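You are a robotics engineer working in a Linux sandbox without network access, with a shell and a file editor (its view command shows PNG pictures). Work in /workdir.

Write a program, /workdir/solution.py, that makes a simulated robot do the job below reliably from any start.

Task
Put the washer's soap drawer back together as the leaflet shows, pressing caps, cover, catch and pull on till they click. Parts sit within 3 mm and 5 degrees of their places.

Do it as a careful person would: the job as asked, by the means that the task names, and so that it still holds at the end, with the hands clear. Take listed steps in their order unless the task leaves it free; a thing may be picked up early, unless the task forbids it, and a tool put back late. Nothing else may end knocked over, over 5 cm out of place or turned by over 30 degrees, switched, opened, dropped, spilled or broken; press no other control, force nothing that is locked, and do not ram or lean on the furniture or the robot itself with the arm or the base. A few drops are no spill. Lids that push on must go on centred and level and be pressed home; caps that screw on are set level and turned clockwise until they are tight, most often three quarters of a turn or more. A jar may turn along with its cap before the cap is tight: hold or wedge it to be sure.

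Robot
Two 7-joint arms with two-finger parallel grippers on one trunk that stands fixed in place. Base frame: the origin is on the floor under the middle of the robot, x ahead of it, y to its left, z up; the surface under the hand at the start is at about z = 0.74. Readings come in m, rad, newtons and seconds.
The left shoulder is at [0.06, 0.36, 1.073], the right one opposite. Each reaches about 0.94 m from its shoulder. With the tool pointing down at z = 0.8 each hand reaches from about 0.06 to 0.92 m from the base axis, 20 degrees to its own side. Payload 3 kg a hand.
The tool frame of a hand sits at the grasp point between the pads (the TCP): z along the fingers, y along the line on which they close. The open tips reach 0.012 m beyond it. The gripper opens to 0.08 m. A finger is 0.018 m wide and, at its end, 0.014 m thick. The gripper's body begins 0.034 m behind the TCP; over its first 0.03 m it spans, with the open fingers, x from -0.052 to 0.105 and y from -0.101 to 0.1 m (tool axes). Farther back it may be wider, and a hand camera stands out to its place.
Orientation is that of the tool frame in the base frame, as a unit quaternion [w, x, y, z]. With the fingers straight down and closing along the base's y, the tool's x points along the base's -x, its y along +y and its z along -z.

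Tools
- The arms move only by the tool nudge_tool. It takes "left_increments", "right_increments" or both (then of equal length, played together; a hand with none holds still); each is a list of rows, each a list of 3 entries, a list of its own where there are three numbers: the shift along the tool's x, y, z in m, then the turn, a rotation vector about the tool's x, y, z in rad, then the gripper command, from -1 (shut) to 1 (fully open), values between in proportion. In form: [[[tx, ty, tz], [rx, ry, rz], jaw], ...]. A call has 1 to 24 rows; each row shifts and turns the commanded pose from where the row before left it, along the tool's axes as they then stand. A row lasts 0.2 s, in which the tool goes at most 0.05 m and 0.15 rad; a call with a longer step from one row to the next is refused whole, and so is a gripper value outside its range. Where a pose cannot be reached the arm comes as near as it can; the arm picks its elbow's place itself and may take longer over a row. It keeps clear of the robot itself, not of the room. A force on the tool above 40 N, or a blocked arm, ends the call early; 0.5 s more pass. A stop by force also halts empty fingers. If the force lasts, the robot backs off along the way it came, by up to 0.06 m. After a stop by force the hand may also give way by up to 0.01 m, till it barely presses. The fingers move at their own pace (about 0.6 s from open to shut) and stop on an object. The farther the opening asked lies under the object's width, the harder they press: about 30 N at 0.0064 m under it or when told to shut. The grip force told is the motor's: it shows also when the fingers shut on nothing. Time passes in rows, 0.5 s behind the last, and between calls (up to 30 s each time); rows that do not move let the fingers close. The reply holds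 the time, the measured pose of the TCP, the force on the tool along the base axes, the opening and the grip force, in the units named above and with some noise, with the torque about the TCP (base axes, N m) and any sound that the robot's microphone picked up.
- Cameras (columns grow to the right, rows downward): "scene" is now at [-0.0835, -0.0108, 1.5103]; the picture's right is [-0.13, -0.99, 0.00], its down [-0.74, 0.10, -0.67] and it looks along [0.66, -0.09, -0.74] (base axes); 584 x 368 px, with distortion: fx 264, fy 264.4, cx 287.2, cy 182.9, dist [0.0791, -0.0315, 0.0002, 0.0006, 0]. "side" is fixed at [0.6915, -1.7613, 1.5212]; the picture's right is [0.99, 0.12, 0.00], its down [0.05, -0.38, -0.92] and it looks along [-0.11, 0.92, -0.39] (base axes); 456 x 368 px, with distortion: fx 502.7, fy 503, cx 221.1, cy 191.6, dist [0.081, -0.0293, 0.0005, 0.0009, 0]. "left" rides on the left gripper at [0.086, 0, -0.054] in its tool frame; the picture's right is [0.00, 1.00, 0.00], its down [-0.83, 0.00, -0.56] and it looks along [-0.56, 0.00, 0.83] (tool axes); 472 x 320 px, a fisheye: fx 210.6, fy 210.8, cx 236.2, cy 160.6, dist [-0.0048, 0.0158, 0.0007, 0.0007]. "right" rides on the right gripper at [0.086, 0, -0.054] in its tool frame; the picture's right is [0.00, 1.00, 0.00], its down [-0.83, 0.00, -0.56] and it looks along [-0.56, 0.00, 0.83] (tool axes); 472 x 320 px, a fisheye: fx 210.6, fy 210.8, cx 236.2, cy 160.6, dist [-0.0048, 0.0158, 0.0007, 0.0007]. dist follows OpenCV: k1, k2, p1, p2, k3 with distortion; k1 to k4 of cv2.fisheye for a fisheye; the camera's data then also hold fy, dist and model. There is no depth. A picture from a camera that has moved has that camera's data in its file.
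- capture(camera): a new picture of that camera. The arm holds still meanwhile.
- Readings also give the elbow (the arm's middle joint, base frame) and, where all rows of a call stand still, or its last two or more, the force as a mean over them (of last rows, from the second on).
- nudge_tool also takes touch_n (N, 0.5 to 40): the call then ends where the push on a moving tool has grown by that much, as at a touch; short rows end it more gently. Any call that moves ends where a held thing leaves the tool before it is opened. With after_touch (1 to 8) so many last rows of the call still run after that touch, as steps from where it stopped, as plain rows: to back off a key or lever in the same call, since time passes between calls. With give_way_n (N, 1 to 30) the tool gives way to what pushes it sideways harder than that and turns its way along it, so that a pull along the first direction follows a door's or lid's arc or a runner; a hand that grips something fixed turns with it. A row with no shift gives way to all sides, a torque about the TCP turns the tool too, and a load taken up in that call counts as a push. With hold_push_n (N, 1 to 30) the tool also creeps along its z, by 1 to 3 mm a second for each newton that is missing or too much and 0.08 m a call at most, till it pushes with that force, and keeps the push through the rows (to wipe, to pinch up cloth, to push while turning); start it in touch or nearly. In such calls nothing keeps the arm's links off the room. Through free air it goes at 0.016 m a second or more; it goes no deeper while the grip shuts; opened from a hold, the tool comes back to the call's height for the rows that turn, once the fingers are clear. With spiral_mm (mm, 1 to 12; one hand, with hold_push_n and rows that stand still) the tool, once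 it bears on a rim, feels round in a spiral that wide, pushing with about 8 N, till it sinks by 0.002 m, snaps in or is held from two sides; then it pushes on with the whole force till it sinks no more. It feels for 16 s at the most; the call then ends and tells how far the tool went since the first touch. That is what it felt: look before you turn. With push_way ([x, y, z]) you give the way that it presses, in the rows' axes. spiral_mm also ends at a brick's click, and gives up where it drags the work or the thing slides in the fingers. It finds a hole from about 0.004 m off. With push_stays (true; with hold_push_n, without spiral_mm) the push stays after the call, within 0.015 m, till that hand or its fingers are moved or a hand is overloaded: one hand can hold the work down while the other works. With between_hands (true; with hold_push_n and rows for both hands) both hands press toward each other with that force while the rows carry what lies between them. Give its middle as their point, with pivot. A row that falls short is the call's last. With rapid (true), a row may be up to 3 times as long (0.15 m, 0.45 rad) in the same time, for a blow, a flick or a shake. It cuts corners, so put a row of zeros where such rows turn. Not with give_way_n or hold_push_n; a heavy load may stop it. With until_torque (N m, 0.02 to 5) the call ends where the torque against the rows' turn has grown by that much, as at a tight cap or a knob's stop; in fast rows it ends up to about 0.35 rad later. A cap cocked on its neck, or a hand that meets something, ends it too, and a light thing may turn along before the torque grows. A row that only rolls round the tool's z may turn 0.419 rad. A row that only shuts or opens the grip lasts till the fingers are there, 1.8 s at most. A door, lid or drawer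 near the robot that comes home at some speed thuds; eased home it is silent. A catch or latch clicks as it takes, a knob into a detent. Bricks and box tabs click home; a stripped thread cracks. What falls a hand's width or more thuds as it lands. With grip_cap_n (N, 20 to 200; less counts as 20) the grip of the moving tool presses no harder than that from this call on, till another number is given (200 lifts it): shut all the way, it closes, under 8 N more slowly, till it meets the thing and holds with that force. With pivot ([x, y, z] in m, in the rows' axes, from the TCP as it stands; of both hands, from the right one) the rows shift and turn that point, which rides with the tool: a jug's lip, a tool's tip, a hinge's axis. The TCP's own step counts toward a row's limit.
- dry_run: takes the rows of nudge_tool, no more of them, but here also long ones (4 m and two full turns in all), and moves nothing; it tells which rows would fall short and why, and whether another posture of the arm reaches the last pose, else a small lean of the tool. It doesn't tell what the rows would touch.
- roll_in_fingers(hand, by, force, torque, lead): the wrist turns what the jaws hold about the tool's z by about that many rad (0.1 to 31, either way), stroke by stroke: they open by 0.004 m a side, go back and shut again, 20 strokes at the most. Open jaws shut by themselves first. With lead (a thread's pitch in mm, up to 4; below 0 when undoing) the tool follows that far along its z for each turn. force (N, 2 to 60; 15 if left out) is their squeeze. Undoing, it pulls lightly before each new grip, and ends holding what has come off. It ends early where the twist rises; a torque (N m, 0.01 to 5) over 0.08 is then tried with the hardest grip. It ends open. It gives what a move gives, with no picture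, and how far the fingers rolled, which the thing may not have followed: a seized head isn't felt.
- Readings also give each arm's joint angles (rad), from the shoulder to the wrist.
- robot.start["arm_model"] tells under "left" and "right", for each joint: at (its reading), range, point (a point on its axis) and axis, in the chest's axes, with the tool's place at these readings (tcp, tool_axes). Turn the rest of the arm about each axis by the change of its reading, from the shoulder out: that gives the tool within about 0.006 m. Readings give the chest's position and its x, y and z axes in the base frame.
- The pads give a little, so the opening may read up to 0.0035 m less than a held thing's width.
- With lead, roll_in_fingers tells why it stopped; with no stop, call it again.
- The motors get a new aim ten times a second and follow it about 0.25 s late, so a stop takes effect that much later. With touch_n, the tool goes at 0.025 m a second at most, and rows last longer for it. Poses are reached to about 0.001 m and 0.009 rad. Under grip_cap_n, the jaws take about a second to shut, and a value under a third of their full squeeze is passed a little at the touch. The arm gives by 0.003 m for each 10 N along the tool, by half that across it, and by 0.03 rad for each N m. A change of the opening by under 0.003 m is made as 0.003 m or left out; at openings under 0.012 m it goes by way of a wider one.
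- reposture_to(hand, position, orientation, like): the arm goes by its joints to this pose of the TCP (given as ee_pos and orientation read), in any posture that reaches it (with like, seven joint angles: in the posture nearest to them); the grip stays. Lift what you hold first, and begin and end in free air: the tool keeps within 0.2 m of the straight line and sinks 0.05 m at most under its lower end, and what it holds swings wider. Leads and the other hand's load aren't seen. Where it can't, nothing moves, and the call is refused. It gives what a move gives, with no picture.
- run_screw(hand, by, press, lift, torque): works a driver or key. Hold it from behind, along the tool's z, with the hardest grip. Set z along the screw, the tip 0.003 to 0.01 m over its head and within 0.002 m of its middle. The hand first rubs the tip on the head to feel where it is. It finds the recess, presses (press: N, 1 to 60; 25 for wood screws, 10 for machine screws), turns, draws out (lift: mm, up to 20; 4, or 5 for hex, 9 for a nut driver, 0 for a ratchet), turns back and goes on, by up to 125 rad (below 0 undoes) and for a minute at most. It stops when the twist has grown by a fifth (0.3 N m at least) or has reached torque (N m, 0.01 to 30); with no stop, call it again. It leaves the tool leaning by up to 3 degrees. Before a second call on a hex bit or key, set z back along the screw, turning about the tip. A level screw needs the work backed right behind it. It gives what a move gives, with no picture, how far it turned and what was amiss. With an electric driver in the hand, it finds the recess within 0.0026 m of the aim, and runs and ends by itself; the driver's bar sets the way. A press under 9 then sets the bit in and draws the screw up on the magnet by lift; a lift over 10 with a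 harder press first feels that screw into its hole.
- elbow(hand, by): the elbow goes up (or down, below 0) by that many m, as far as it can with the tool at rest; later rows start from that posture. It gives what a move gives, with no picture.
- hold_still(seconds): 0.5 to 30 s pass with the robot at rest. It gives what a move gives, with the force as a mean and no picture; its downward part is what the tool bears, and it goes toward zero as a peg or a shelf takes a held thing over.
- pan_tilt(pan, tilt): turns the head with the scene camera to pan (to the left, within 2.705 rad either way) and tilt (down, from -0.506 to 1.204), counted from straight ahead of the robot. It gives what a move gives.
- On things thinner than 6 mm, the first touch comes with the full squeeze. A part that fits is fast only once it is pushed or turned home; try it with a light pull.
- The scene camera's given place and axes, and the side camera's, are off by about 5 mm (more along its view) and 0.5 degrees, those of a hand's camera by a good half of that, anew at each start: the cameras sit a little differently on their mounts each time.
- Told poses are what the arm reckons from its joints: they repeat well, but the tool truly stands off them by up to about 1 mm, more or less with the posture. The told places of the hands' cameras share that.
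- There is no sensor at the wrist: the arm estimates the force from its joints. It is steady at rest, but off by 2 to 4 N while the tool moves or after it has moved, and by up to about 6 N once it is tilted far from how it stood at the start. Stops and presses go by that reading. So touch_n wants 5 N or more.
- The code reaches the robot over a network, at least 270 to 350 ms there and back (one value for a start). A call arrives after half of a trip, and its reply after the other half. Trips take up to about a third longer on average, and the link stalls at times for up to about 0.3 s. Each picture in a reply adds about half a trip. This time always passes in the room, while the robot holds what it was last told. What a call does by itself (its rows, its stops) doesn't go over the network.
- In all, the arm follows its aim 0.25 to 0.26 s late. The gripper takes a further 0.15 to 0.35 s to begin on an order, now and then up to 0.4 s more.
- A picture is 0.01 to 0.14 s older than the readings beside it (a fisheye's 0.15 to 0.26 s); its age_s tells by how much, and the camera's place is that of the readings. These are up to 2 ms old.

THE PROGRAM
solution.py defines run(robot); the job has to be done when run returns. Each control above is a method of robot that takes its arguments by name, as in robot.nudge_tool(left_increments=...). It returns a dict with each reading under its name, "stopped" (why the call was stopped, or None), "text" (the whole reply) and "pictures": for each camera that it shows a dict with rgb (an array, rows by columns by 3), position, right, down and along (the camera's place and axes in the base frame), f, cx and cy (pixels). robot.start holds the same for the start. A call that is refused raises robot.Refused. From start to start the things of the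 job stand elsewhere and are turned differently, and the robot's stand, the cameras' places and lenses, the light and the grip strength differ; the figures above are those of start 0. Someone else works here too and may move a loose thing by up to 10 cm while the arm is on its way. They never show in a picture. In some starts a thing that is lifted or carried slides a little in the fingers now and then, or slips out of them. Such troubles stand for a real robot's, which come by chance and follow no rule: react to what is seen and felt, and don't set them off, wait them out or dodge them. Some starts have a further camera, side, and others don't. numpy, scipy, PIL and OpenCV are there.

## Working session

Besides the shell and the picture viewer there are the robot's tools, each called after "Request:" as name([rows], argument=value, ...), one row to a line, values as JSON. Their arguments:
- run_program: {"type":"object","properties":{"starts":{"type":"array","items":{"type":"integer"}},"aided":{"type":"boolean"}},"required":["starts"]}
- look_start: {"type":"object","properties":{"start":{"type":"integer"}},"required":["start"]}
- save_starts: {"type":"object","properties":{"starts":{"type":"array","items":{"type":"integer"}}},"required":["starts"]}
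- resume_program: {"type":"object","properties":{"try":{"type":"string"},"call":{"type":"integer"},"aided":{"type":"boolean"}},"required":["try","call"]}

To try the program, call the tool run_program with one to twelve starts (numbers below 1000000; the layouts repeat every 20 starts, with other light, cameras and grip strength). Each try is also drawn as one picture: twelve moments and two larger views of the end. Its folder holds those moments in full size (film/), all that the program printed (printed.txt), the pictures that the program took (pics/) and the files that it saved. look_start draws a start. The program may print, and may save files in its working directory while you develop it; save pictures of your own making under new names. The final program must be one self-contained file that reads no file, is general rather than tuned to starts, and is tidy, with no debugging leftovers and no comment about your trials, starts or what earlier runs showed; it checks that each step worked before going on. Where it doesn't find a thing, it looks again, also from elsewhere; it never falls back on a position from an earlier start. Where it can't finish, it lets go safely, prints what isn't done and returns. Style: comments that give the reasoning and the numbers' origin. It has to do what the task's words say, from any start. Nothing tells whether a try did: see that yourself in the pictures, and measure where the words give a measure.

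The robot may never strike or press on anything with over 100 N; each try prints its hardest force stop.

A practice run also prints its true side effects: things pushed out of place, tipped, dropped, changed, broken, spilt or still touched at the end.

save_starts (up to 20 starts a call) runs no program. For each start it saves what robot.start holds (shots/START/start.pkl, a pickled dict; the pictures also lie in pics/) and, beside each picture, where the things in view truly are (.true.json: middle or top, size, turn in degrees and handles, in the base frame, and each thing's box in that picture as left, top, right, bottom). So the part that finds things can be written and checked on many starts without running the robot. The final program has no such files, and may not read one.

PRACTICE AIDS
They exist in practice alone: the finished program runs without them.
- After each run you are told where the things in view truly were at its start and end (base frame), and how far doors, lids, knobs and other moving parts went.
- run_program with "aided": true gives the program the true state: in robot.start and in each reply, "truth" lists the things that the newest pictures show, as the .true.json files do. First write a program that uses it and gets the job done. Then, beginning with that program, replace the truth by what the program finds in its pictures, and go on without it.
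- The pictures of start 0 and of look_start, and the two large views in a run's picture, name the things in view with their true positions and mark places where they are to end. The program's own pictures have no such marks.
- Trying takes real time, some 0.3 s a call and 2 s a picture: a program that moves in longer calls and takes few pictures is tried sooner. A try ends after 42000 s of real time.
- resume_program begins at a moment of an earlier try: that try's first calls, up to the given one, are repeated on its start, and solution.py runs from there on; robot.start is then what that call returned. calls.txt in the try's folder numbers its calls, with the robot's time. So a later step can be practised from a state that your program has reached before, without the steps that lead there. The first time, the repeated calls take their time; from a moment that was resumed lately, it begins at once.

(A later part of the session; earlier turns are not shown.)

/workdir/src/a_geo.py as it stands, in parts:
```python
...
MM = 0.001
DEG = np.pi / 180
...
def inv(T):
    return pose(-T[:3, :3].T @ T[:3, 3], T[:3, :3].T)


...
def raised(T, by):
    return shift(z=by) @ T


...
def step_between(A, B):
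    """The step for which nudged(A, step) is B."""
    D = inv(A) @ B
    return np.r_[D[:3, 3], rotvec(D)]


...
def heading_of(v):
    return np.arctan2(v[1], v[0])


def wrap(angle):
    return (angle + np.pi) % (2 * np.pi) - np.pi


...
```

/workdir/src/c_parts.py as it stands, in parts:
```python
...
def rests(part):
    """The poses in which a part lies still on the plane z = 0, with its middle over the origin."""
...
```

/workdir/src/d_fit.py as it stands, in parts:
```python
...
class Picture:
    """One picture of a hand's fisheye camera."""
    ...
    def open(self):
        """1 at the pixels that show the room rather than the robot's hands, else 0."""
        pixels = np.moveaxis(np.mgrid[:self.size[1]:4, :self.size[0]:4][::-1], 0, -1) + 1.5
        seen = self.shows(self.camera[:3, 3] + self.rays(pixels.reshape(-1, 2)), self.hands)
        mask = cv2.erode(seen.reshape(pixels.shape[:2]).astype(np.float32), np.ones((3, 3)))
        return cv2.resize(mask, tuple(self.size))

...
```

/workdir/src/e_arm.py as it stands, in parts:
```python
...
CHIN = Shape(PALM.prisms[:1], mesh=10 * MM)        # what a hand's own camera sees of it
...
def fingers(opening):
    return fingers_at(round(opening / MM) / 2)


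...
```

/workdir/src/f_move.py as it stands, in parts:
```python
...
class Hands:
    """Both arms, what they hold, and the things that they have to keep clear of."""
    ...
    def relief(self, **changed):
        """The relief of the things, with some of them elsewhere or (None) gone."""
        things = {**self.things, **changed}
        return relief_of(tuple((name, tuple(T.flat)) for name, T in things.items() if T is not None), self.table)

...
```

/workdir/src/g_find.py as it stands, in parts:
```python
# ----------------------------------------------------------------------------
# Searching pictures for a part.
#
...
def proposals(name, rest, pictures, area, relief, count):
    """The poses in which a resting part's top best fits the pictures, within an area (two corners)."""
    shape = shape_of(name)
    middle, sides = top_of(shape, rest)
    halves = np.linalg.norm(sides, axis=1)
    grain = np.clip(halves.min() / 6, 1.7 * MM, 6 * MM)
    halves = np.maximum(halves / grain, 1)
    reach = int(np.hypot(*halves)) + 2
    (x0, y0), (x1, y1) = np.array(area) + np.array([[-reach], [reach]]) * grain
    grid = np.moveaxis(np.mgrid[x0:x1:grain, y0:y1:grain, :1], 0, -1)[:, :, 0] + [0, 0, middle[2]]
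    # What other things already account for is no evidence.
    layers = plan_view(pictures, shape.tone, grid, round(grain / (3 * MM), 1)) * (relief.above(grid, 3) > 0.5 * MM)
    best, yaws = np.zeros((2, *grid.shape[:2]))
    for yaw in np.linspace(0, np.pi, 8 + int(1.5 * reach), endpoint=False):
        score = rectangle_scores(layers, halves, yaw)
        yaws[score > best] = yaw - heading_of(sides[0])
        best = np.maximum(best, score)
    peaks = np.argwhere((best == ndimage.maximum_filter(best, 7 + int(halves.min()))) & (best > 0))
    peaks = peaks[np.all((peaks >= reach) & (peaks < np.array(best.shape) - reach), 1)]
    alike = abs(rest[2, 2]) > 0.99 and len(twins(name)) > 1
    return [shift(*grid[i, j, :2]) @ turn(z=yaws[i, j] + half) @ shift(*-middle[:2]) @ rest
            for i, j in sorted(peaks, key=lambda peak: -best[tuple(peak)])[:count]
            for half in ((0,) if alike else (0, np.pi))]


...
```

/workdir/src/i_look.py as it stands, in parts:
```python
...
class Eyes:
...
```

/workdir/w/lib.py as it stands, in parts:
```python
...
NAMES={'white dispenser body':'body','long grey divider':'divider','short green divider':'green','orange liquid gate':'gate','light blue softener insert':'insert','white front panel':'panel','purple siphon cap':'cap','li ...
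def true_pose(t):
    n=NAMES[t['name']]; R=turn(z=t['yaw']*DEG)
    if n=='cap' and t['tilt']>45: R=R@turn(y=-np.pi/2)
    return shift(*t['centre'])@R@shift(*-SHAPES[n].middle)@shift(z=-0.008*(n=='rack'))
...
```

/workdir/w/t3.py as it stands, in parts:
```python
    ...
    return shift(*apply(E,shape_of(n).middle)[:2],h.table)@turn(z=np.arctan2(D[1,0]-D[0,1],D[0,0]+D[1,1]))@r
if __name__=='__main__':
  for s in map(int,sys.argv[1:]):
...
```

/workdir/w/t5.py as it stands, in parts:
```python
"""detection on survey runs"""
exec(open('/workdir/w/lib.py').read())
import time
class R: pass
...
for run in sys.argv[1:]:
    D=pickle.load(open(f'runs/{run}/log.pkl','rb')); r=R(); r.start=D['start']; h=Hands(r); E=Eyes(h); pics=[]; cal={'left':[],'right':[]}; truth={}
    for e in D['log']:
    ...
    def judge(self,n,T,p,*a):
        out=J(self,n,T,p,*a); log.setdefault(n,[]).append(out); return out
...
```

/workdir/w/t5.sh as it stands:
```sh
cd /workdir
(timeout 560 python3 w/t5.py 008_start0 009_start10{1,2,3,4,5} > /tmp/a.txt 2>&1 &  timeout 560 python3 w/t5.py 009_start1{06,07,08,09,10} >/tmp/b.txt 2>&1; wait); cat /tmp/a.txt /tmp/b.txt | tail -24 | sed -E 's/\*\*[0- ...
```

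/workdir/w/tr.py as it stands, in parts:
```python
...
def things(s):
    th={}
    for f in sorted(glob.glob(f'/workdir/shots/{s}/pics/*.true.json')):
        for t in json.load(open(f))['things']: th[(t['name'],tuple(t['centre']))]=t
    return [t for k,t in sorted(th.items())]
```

```bash
cd /workdir && cat > w/t6.py <<'EOF'
"""body detection experiments"""
exec(open('/workdir/w/lib.py').read())
import time
class R: pass
def load(run):
    D=pickle.load(open(f'runs/{run}/log.pkl','rb')); r=R(); r.start=D['start']; h=Hands(r); E=Eyes(h); pics=[]; cal={'left':[],'right':[]}; truth={}
    for e in D['log']:
        if e.get('call')!='capture': continue
        hand=e['kw']['camera']; p=Picture(e['out']['pictures'][hand],hand,h.mounts); p.hands=[(CHIN,p.tool),(fingers(0.08),p.tool)]
        (pics if e['tag']=='survey' else cal[hand]).append(p)
        for t in e['out']['truth']:
            if t['name'] in NAMES: truth[NAMES[t['name']]]=true_pose(t)
    return h,E,pics,cal,truth
RUNS=['008_start0']+[f'009_start{i}' for i in range(101,111)]
if __name__=='__main__':
  for run in RUNS[int(sys.argv[1])::2]:
    h,E,pics,cal,truth=load(run); U=truth['body']; h.things['leaflet']=truth['leaflet']
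    def er(T):
        s=step_between(U,T); a=wrap(2*heading_of((inv(U)@T)[:,0]))/2
        flip=(inv(U)@T)[0,0]<0
        return f'{"F" if flip else " "}{np.hypot(*s[:2])*1e3:3.0f}mm{a/DEG:4.0f}°'
    out=[]
    for mx in (6,4,3):
        src=open('src/g_find.py').read().replace('1.7 * MM, 6 * MM',f'1.7 * MM, {mx} * MM'); exec(src)
        t0=time.time(); P=proposals('body',raised(rests('body')[0],h.table),pics,TABLE,h.relief(),2); t=time.time()-t0
        P=[T for T in P if (inv(U)@T)[0,0]>0]
        m,T=E.judge('body',P[0],pics)
        out.append(f'g{mx} {t:.1f}s {er(P[0])} ->{er(T)} {m:.2f}')
    print(run[-3:],' | '.join(out),flush=True)
EOF
(python3 w/t6.py 0 > /tmp/a.txt 2>&1 & python3 w/t6.py 1 > /tmp/b.txt 2>&1; wait); cat /tmp/a.txt /tmp/b.txt
```

```text
rt0 g6 0.6s    3mm  -2° ->   2mm   0° 0.86 | g4 1.4s    4mm   1° ->   2mm   0° 0.84 | g3 2.6s    2mm  -1° ->   2mm   0° 0.85
102 g6 0.4s    5mm   3° ->   3mm   1° 0.87 | g4 1.2s    1mm   1° ->   3mm   1° 0.87 | g3 2.6s    2mm   0° ->   3mm   1° 0.87
104 g6 0.7s    9mm   1° ->   3mm   0° 0.82 | g4 1.9s    1mm  -1° ->   3mm   0° 0.82 | g3 3.5s    4mm   1° ->   3mm   0° 0.82
106 g6 0.4s    2mm   1° ->   0mm   0° 0.86 | g4 1.6s    4mm  -1° ->   0mm   0° 0.86 | g3 1.9s    2mm   1° ->   0mm   0° 0.86
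108 g6 0.7s    4mm   1° ->   1mm   0° 0.81 | g4 1.6s    2mm  -1° ->   0mm   0° 0.82 | g3 2.4s    7mm   0° ->   1mm   0° 0.81
110 g6 0.3s   15mm  -2° ->   9mm  -1° 0.44 | g4 0.8s    3mm   1° ->   1mm   0° 0.80 | g3 2.0s    2mm  -0° ->   1mm   0° 0.80
101 g6 0.3s   18mm  -7° ->  14mm  -1° 0.36 | g4 1.5s   16mm   2° ->   8mm   0° 0.59 | g3 3.1s   14mm  -0° ->   7mm   0° 0.60
103 g6 0.5s    6mm   1° ->   1mm  -0° 0.83 | g4 1.4s    1mm  -0° ->   1mm  -0° 0.83 | g3 2.6s    4mm  -1° ->   1mm  -0° 0.83
105 g6 0.3s   12mm   5° ->   2mm   0° 0.68 | g4 0.8s   11mm   2° ->   1mm   0° 0.65 | g3 3.0s    6mm   1° ->   5mm   0° 0.83
107 g6 0.5s   17mm  -5° ->  10mm   0° 0.52 | g4 1.6s   16mm   2° ->   8mm   1° 0.64 | g3 3.0s    9mm   1° ->   2mm   1° 0.74
109 g6 0.5s    5mm  -8° ->   2mm   0° 0.75 | g4 1.4s    2mm   0° ->   2mm   0° 0.75 | g3 4.5s    2mm   0° ->   2mm   0° 0.75
```

```bash
cd /workdir && ls runs/011_start19 && sed -n 1,75p runs/011_start19/out.txt | cut -c1-170; python3 - <<'EOF'
import pickle,numpy as np
L=pickle.load(open('w/layouts.pkl','rb'))
print([round(L[s]['body'][2,3],4) for s in L])
print([(round(L[s]['body'][0,3],2),round(L[s]['body'][1,3],2),round(np.degrees(np.arctan2(L[s]['body'][1,0],L[s]['body'][0,0])))) for s in L])
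EOF
```

```text
calls.txt
film
film.png
log.pkl
out.txt
pics
printed.txt
solution.py
  [7] fit body moved [-0.4   0.18  1.58  0.04 -0.05  0.28] sup [0.8  0.82 0.82] [874 851 898]
mount [-2.27 -1.22 -3.15  0.06 -0.13  0.11] 0.741575393181247
  [14] fit body moved [-0.42 -1.14 -0.79  0.05 -0.05 -0.1 ] sup [0.82 0.81 0.82] [1184  876 1161]
mount [-0.6  -3.92 -8.22 -0.46 -0.01  0.26] 0.7407876579430064
[14] divider: left pitch 0>0 final True open 28 t=26
  [17] fit divider moved [-0.98 -0.07  1.73 -0.7  -0.48 -0.77] sup [0.73] [432]
  [19] fit divider moved [-1.08 -0.92  1.96 -1.23 -0.17 -0.45] sup [0.72 0.71] [431 385]
  [20] jaws 28 -> 0.0274 0.0 [ 0.2 -0.1  0.7]
  [22] lower 31.5 touch 6 -> False at [482.89 135.99  29.6 ] F [-0.4 -0.1  1.5] open 0.0274
  [23] jaws 0 -> 0.0034 27.0 [-0.1 -0.1  0.9]
  observer True [ 0.  22.   0.3  0. ]
  [31] fit divider moved [ 1.9   0.   -1.24 -0.6   0.18 -0.16] sup [0.62 0.67] [243 302]
  [31] fit body moved [ 0.27  1.18  0.82 -0.07  0.07  0.03] sup [0.83 0.74] [546 758]
  [34] fit divider moved [-0.09  0.05  0.48 -0.02 -0.05  0.02] sup [0.64 0.54] [243 300]
  [34] fit body moved [ 0.03  0.28  0.13  0.2  -0.03  0.01] sup [0.83 0.74] [549 761]
  [37] fit divider moved [ 0.06  0.02 -0.11  0.02 -0.01 -0.01] sup [0.63 0.68] [243 298]
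  [37] fit body moved [ 0.16 -0.2   0.17 -0.19  0.06 -0.03] sup [0.83 0.75] [538 754]
  [38] lower 58.7 touch 8 -> True at [0.11 0.02 2.77] F [-0.1  0.3  0. ] open 0.0034
  [39] jaws 13 -> 0.0135 0.0 [-0.2  0.3  0.2]
[40] green: left pitch 0>0 final True open 28 t=79
  [43] fit green moved [-0.53  0.27  2.33 -0.26 -1.3  -0.22] sup [0.86] [191]
  [45] fit green moved [-0.7   0.19  1.78 -0.38  0.02 -0.44] sup [0.86 0.66] [188 154]
  [46] jaws 28 -> 0.0281 0.1 [-0.3  0.3  0.3]
  [48] lower 31.5 touch 6 -> False at [259.86 228.74  39.9 ] F [-0.3 -0.5  2.1] open 0.0281
  [51] jaws 0 -> 0.0034 27.2 [-0.5 -0.1  1.4]
  observer True [15.  22.   0.3  0. ]
  [58] fit green moved [ 0.14  0.22 -0.9   1.36  0.37 -0.19] sup [0.78 0.93] [164  93]
  [58] fit body moved [-0.23  0.18 -0.02  0.28  0.02  0.19] sup [0.8 0.7] [1154  791]
  [61] fit green moved [ 0.04 -0.08  0.13 -0.21  0.02 -0.  ] sup [0.79 0.92] [162  97]
  [61] fit body moved [ 0.25  0.11 -0.21 -0.03  0.01  0.01] sup [0.8  0.71] [1159  793]
  [62] lower 59.2 touch 8 -> True at [31.54 29.41 47.41] F [0.3 0.4 0.5] open 0.0034
  [63] jaws 13 -> 0.0133 0.1 [-0.2 -0.4 -0.2]
[64] gate: left pitch 0>0 final True open 28 t=123
  [67] fit gate moved [-0.98  0.58  2.18  0.57 -0.1   0.34] sup [0.85] [196]
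  [69] fit gate moved [-0.34  0.54  1.97  0.37 -0.3  -0.6 ] sup [0.84 0.7 ] [194 150]
  [70] jaws 28 -> 0.0274 0.0 [0.2 0.  0. ]
  [72] lower 31.5 touch 6 -> False at [172.12 145.92  48.61] F [0.2 0.8 0.6] open 0.0274
  [76] jaws 0 -> 0.0036 26.9 [ 0.7  0.5 -0.1]
  observer True [ 0.  22.   0.3  0. ]
  [82] fit gate moved [ 0.21 -1.46 -1.05 -0.48  0.38  0.02] sup [0.82 0.87] [202 123]
  [82] fit body moved [-0.04  0.1  -0.01  0.05 -0.05 -0.01] sup [0.83 0.76] [893 627]
  [85] fit gate moved [0.06 0.17 0.2  0.11 0.04 0.01] sup [0.82 0.91] [211 118]
  [85] fit body moved [-0.08 -0.03 -0.08 -0.01 -0.02  0.01] sup [0.81 0.76] [893 634]
  [86] lower 59.4 touch 8 -> True at [-30.81 -31.98   3.5 ] F [-0.2  0.4  0.7] open 0.0036
  [87] jaws 13 -> 0.0137 0.0 [-0.1  0.4  1.2]
[88] insert: right pitch 0>0 final True open 27 t=175
  [91] fit insert moved [-0.39 -0.19 -0.37 -0.34 -0.45 -0.39] sup [0.74] [660]
  [93] fit insert moved [-0.52  0.04 -0.09  0.11 -0.33 -0.27] sup [0.73 0.73] [653 767]
  [94] jaws 27 -> 0.0266 0.1 [-2.3  0.2 -1.2]
  [96] lower 37.0 touch 6 -> False at [-181.32 -253.72   19.86] F [-2.7  0.1 -1.4] open 0.0266
  [100] jaws 0 -> 0.0034 27.0 [-3.1 -0.1 -0.1]
  observer True [-150.01   22.      0.3     0.  ]
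  [107] fit insert moved [ 0.03  0.78  0.47  0.51 -0.27  0.28] sup [0.62 0.75] [713 439]
  [107] fit body moved [ 0.45 -0.76 -1.46 -0.15 -0.23 -0.22] sup [0.76 0.82] [859 859]
  [110] fit insert moved [-0.02  0.04 -0.09  0.01 -0.03 -0.02] sup [0.61 0.73] [713 425]
  [110] fit body moved [-0.21 -0.   -0.28  0.09 -0.08  0.07] sup [0.76 0.82] [865 868]
  [111] lower 59.3 touch 8 -> True at [-42.41  31.27   4.52] F [-1.  -1.   0.4] open 0.0034
  [112] jaws 13 -> 0.0135 0.0 [-1.2 -0.5  0. ]
[113] cap1: left pitch -30>55 final False open 42 t=224
  [116] fit cap1 moved [ 0.17  2.12 -0.85 -0.42  0.02 -0.  ] sup [0.64] [101]
  [118] fit cap1 moved [-1.03  0.7  -0.74  0.65  0.13 -0.01] sup [0.61 0.56] [105 106]
  [119] jaws 42 -> 0.0418 0.2 [-0.1  1.   1.7]
  [121] lower 28.9 touch 6 -> False at [ 217.8  -141.13    8.65] F [ 0.5 -0.3  1.5] open 0.0418
  [122] jaws 0 -> 0.0169 27.2 [ 0.6 -0.3  1.7]
  [126] lower 12.0 touch 6 -> False at [-253.14  -57.76    5.78] F [ 2.9 -1.7  1. ] open 0.0169
  [127] lower 6.0 touch 5 -> True at [-253.56  -57.14    2.56] F [ 2.4 -1.3  1.8] open 0.0169
  [128] jaws 24 -> 0.0239 0.0 [ 2.5 -1.3  1.6]
[129] cap1: left pitch 0>0 final True open 42 t=256
  [131] fit cap1 moved [ 0.49 -1.85 -1.27  0.17  0.18 -4.66] sup [0.84] [123]
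  [133] fit cap1 moved [0.82 0.38 0.52 0.02 0.08 1.63] sup [0.77 0.75] [122 138]
  [134] jaws 42 -> 0.0419 0.1 [-0.2 -0.7 -0.2]
  [136] lower 30.5 touch 6 -> False at [-253.37  -57.77   13.46] F [-0.8 -0.4  0.3] open 0.0419
  [140] jaws 0 -> 0.0173 27.1 [-0.1  0.9  0.4]
  observer True [-165.01   22.      0.3     0.  ]
  [148] fit cap1 moved [ 0.97  0.41 -0.78  0.07  1.22  0.01] sup [0.61 0.4 ] [91 33]
[np.float64(0.74), np.float64(0.74), np.float64(0.74), np.float64(0.74), np.float64(0.74), np.float64(0.74), np.float64(0.74), np.float64(0.74), np.float64(0.74), np.float64(0.74), np.float64(0.74), np.float64(0.74), np.float64(0.74), np.float64(0.74), np.float64(0.74), np.float64(0.74), np.float64(0.74), np.float64(0.74), np.float64(0.74), np.float64(0.74)]
[(np.float64(0.56), np.float64(-0.08), -121), (np.float64(0.56), np.float64(0.0), -83), (np.float64(0.49), np.float64(-0.1), -118), (np.float64(0.59), np.float64(-0.05), -156), (np.float64(0.61), np.float64(0.0), -26), (np.float64(0.47), np.float64(-0.06), 52), (np.float64(0.61), np.float64(0.12), -17), (np.float64(0.58), np.float64(0.02), -89), (np.float64(0.55), np.float64(0.01), -5), (np.float64(0.59), np.float64(-0.13), 69), (np.float64(0.49), np.float64(0.14), -76), (np.float64(0.59), np.float64(-0.01), -70), (np.float64(0.54), np.float64(-0.05), 13), (np.float64(0.52), np.float64(-0.1), -93), (np.float64(0.57), np.float64(-0.04), 71), (np.float64(0.58), np.float64(-0.08), -172), (np.float64(0.51), np.float64(-0.13), -126), (np.float64(0.53), np.float64(0.02), 108), (np.float64(0.6), np.float64(0.03), -88), (np.float64(0.52), np.float64(0.01), 50)]
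```

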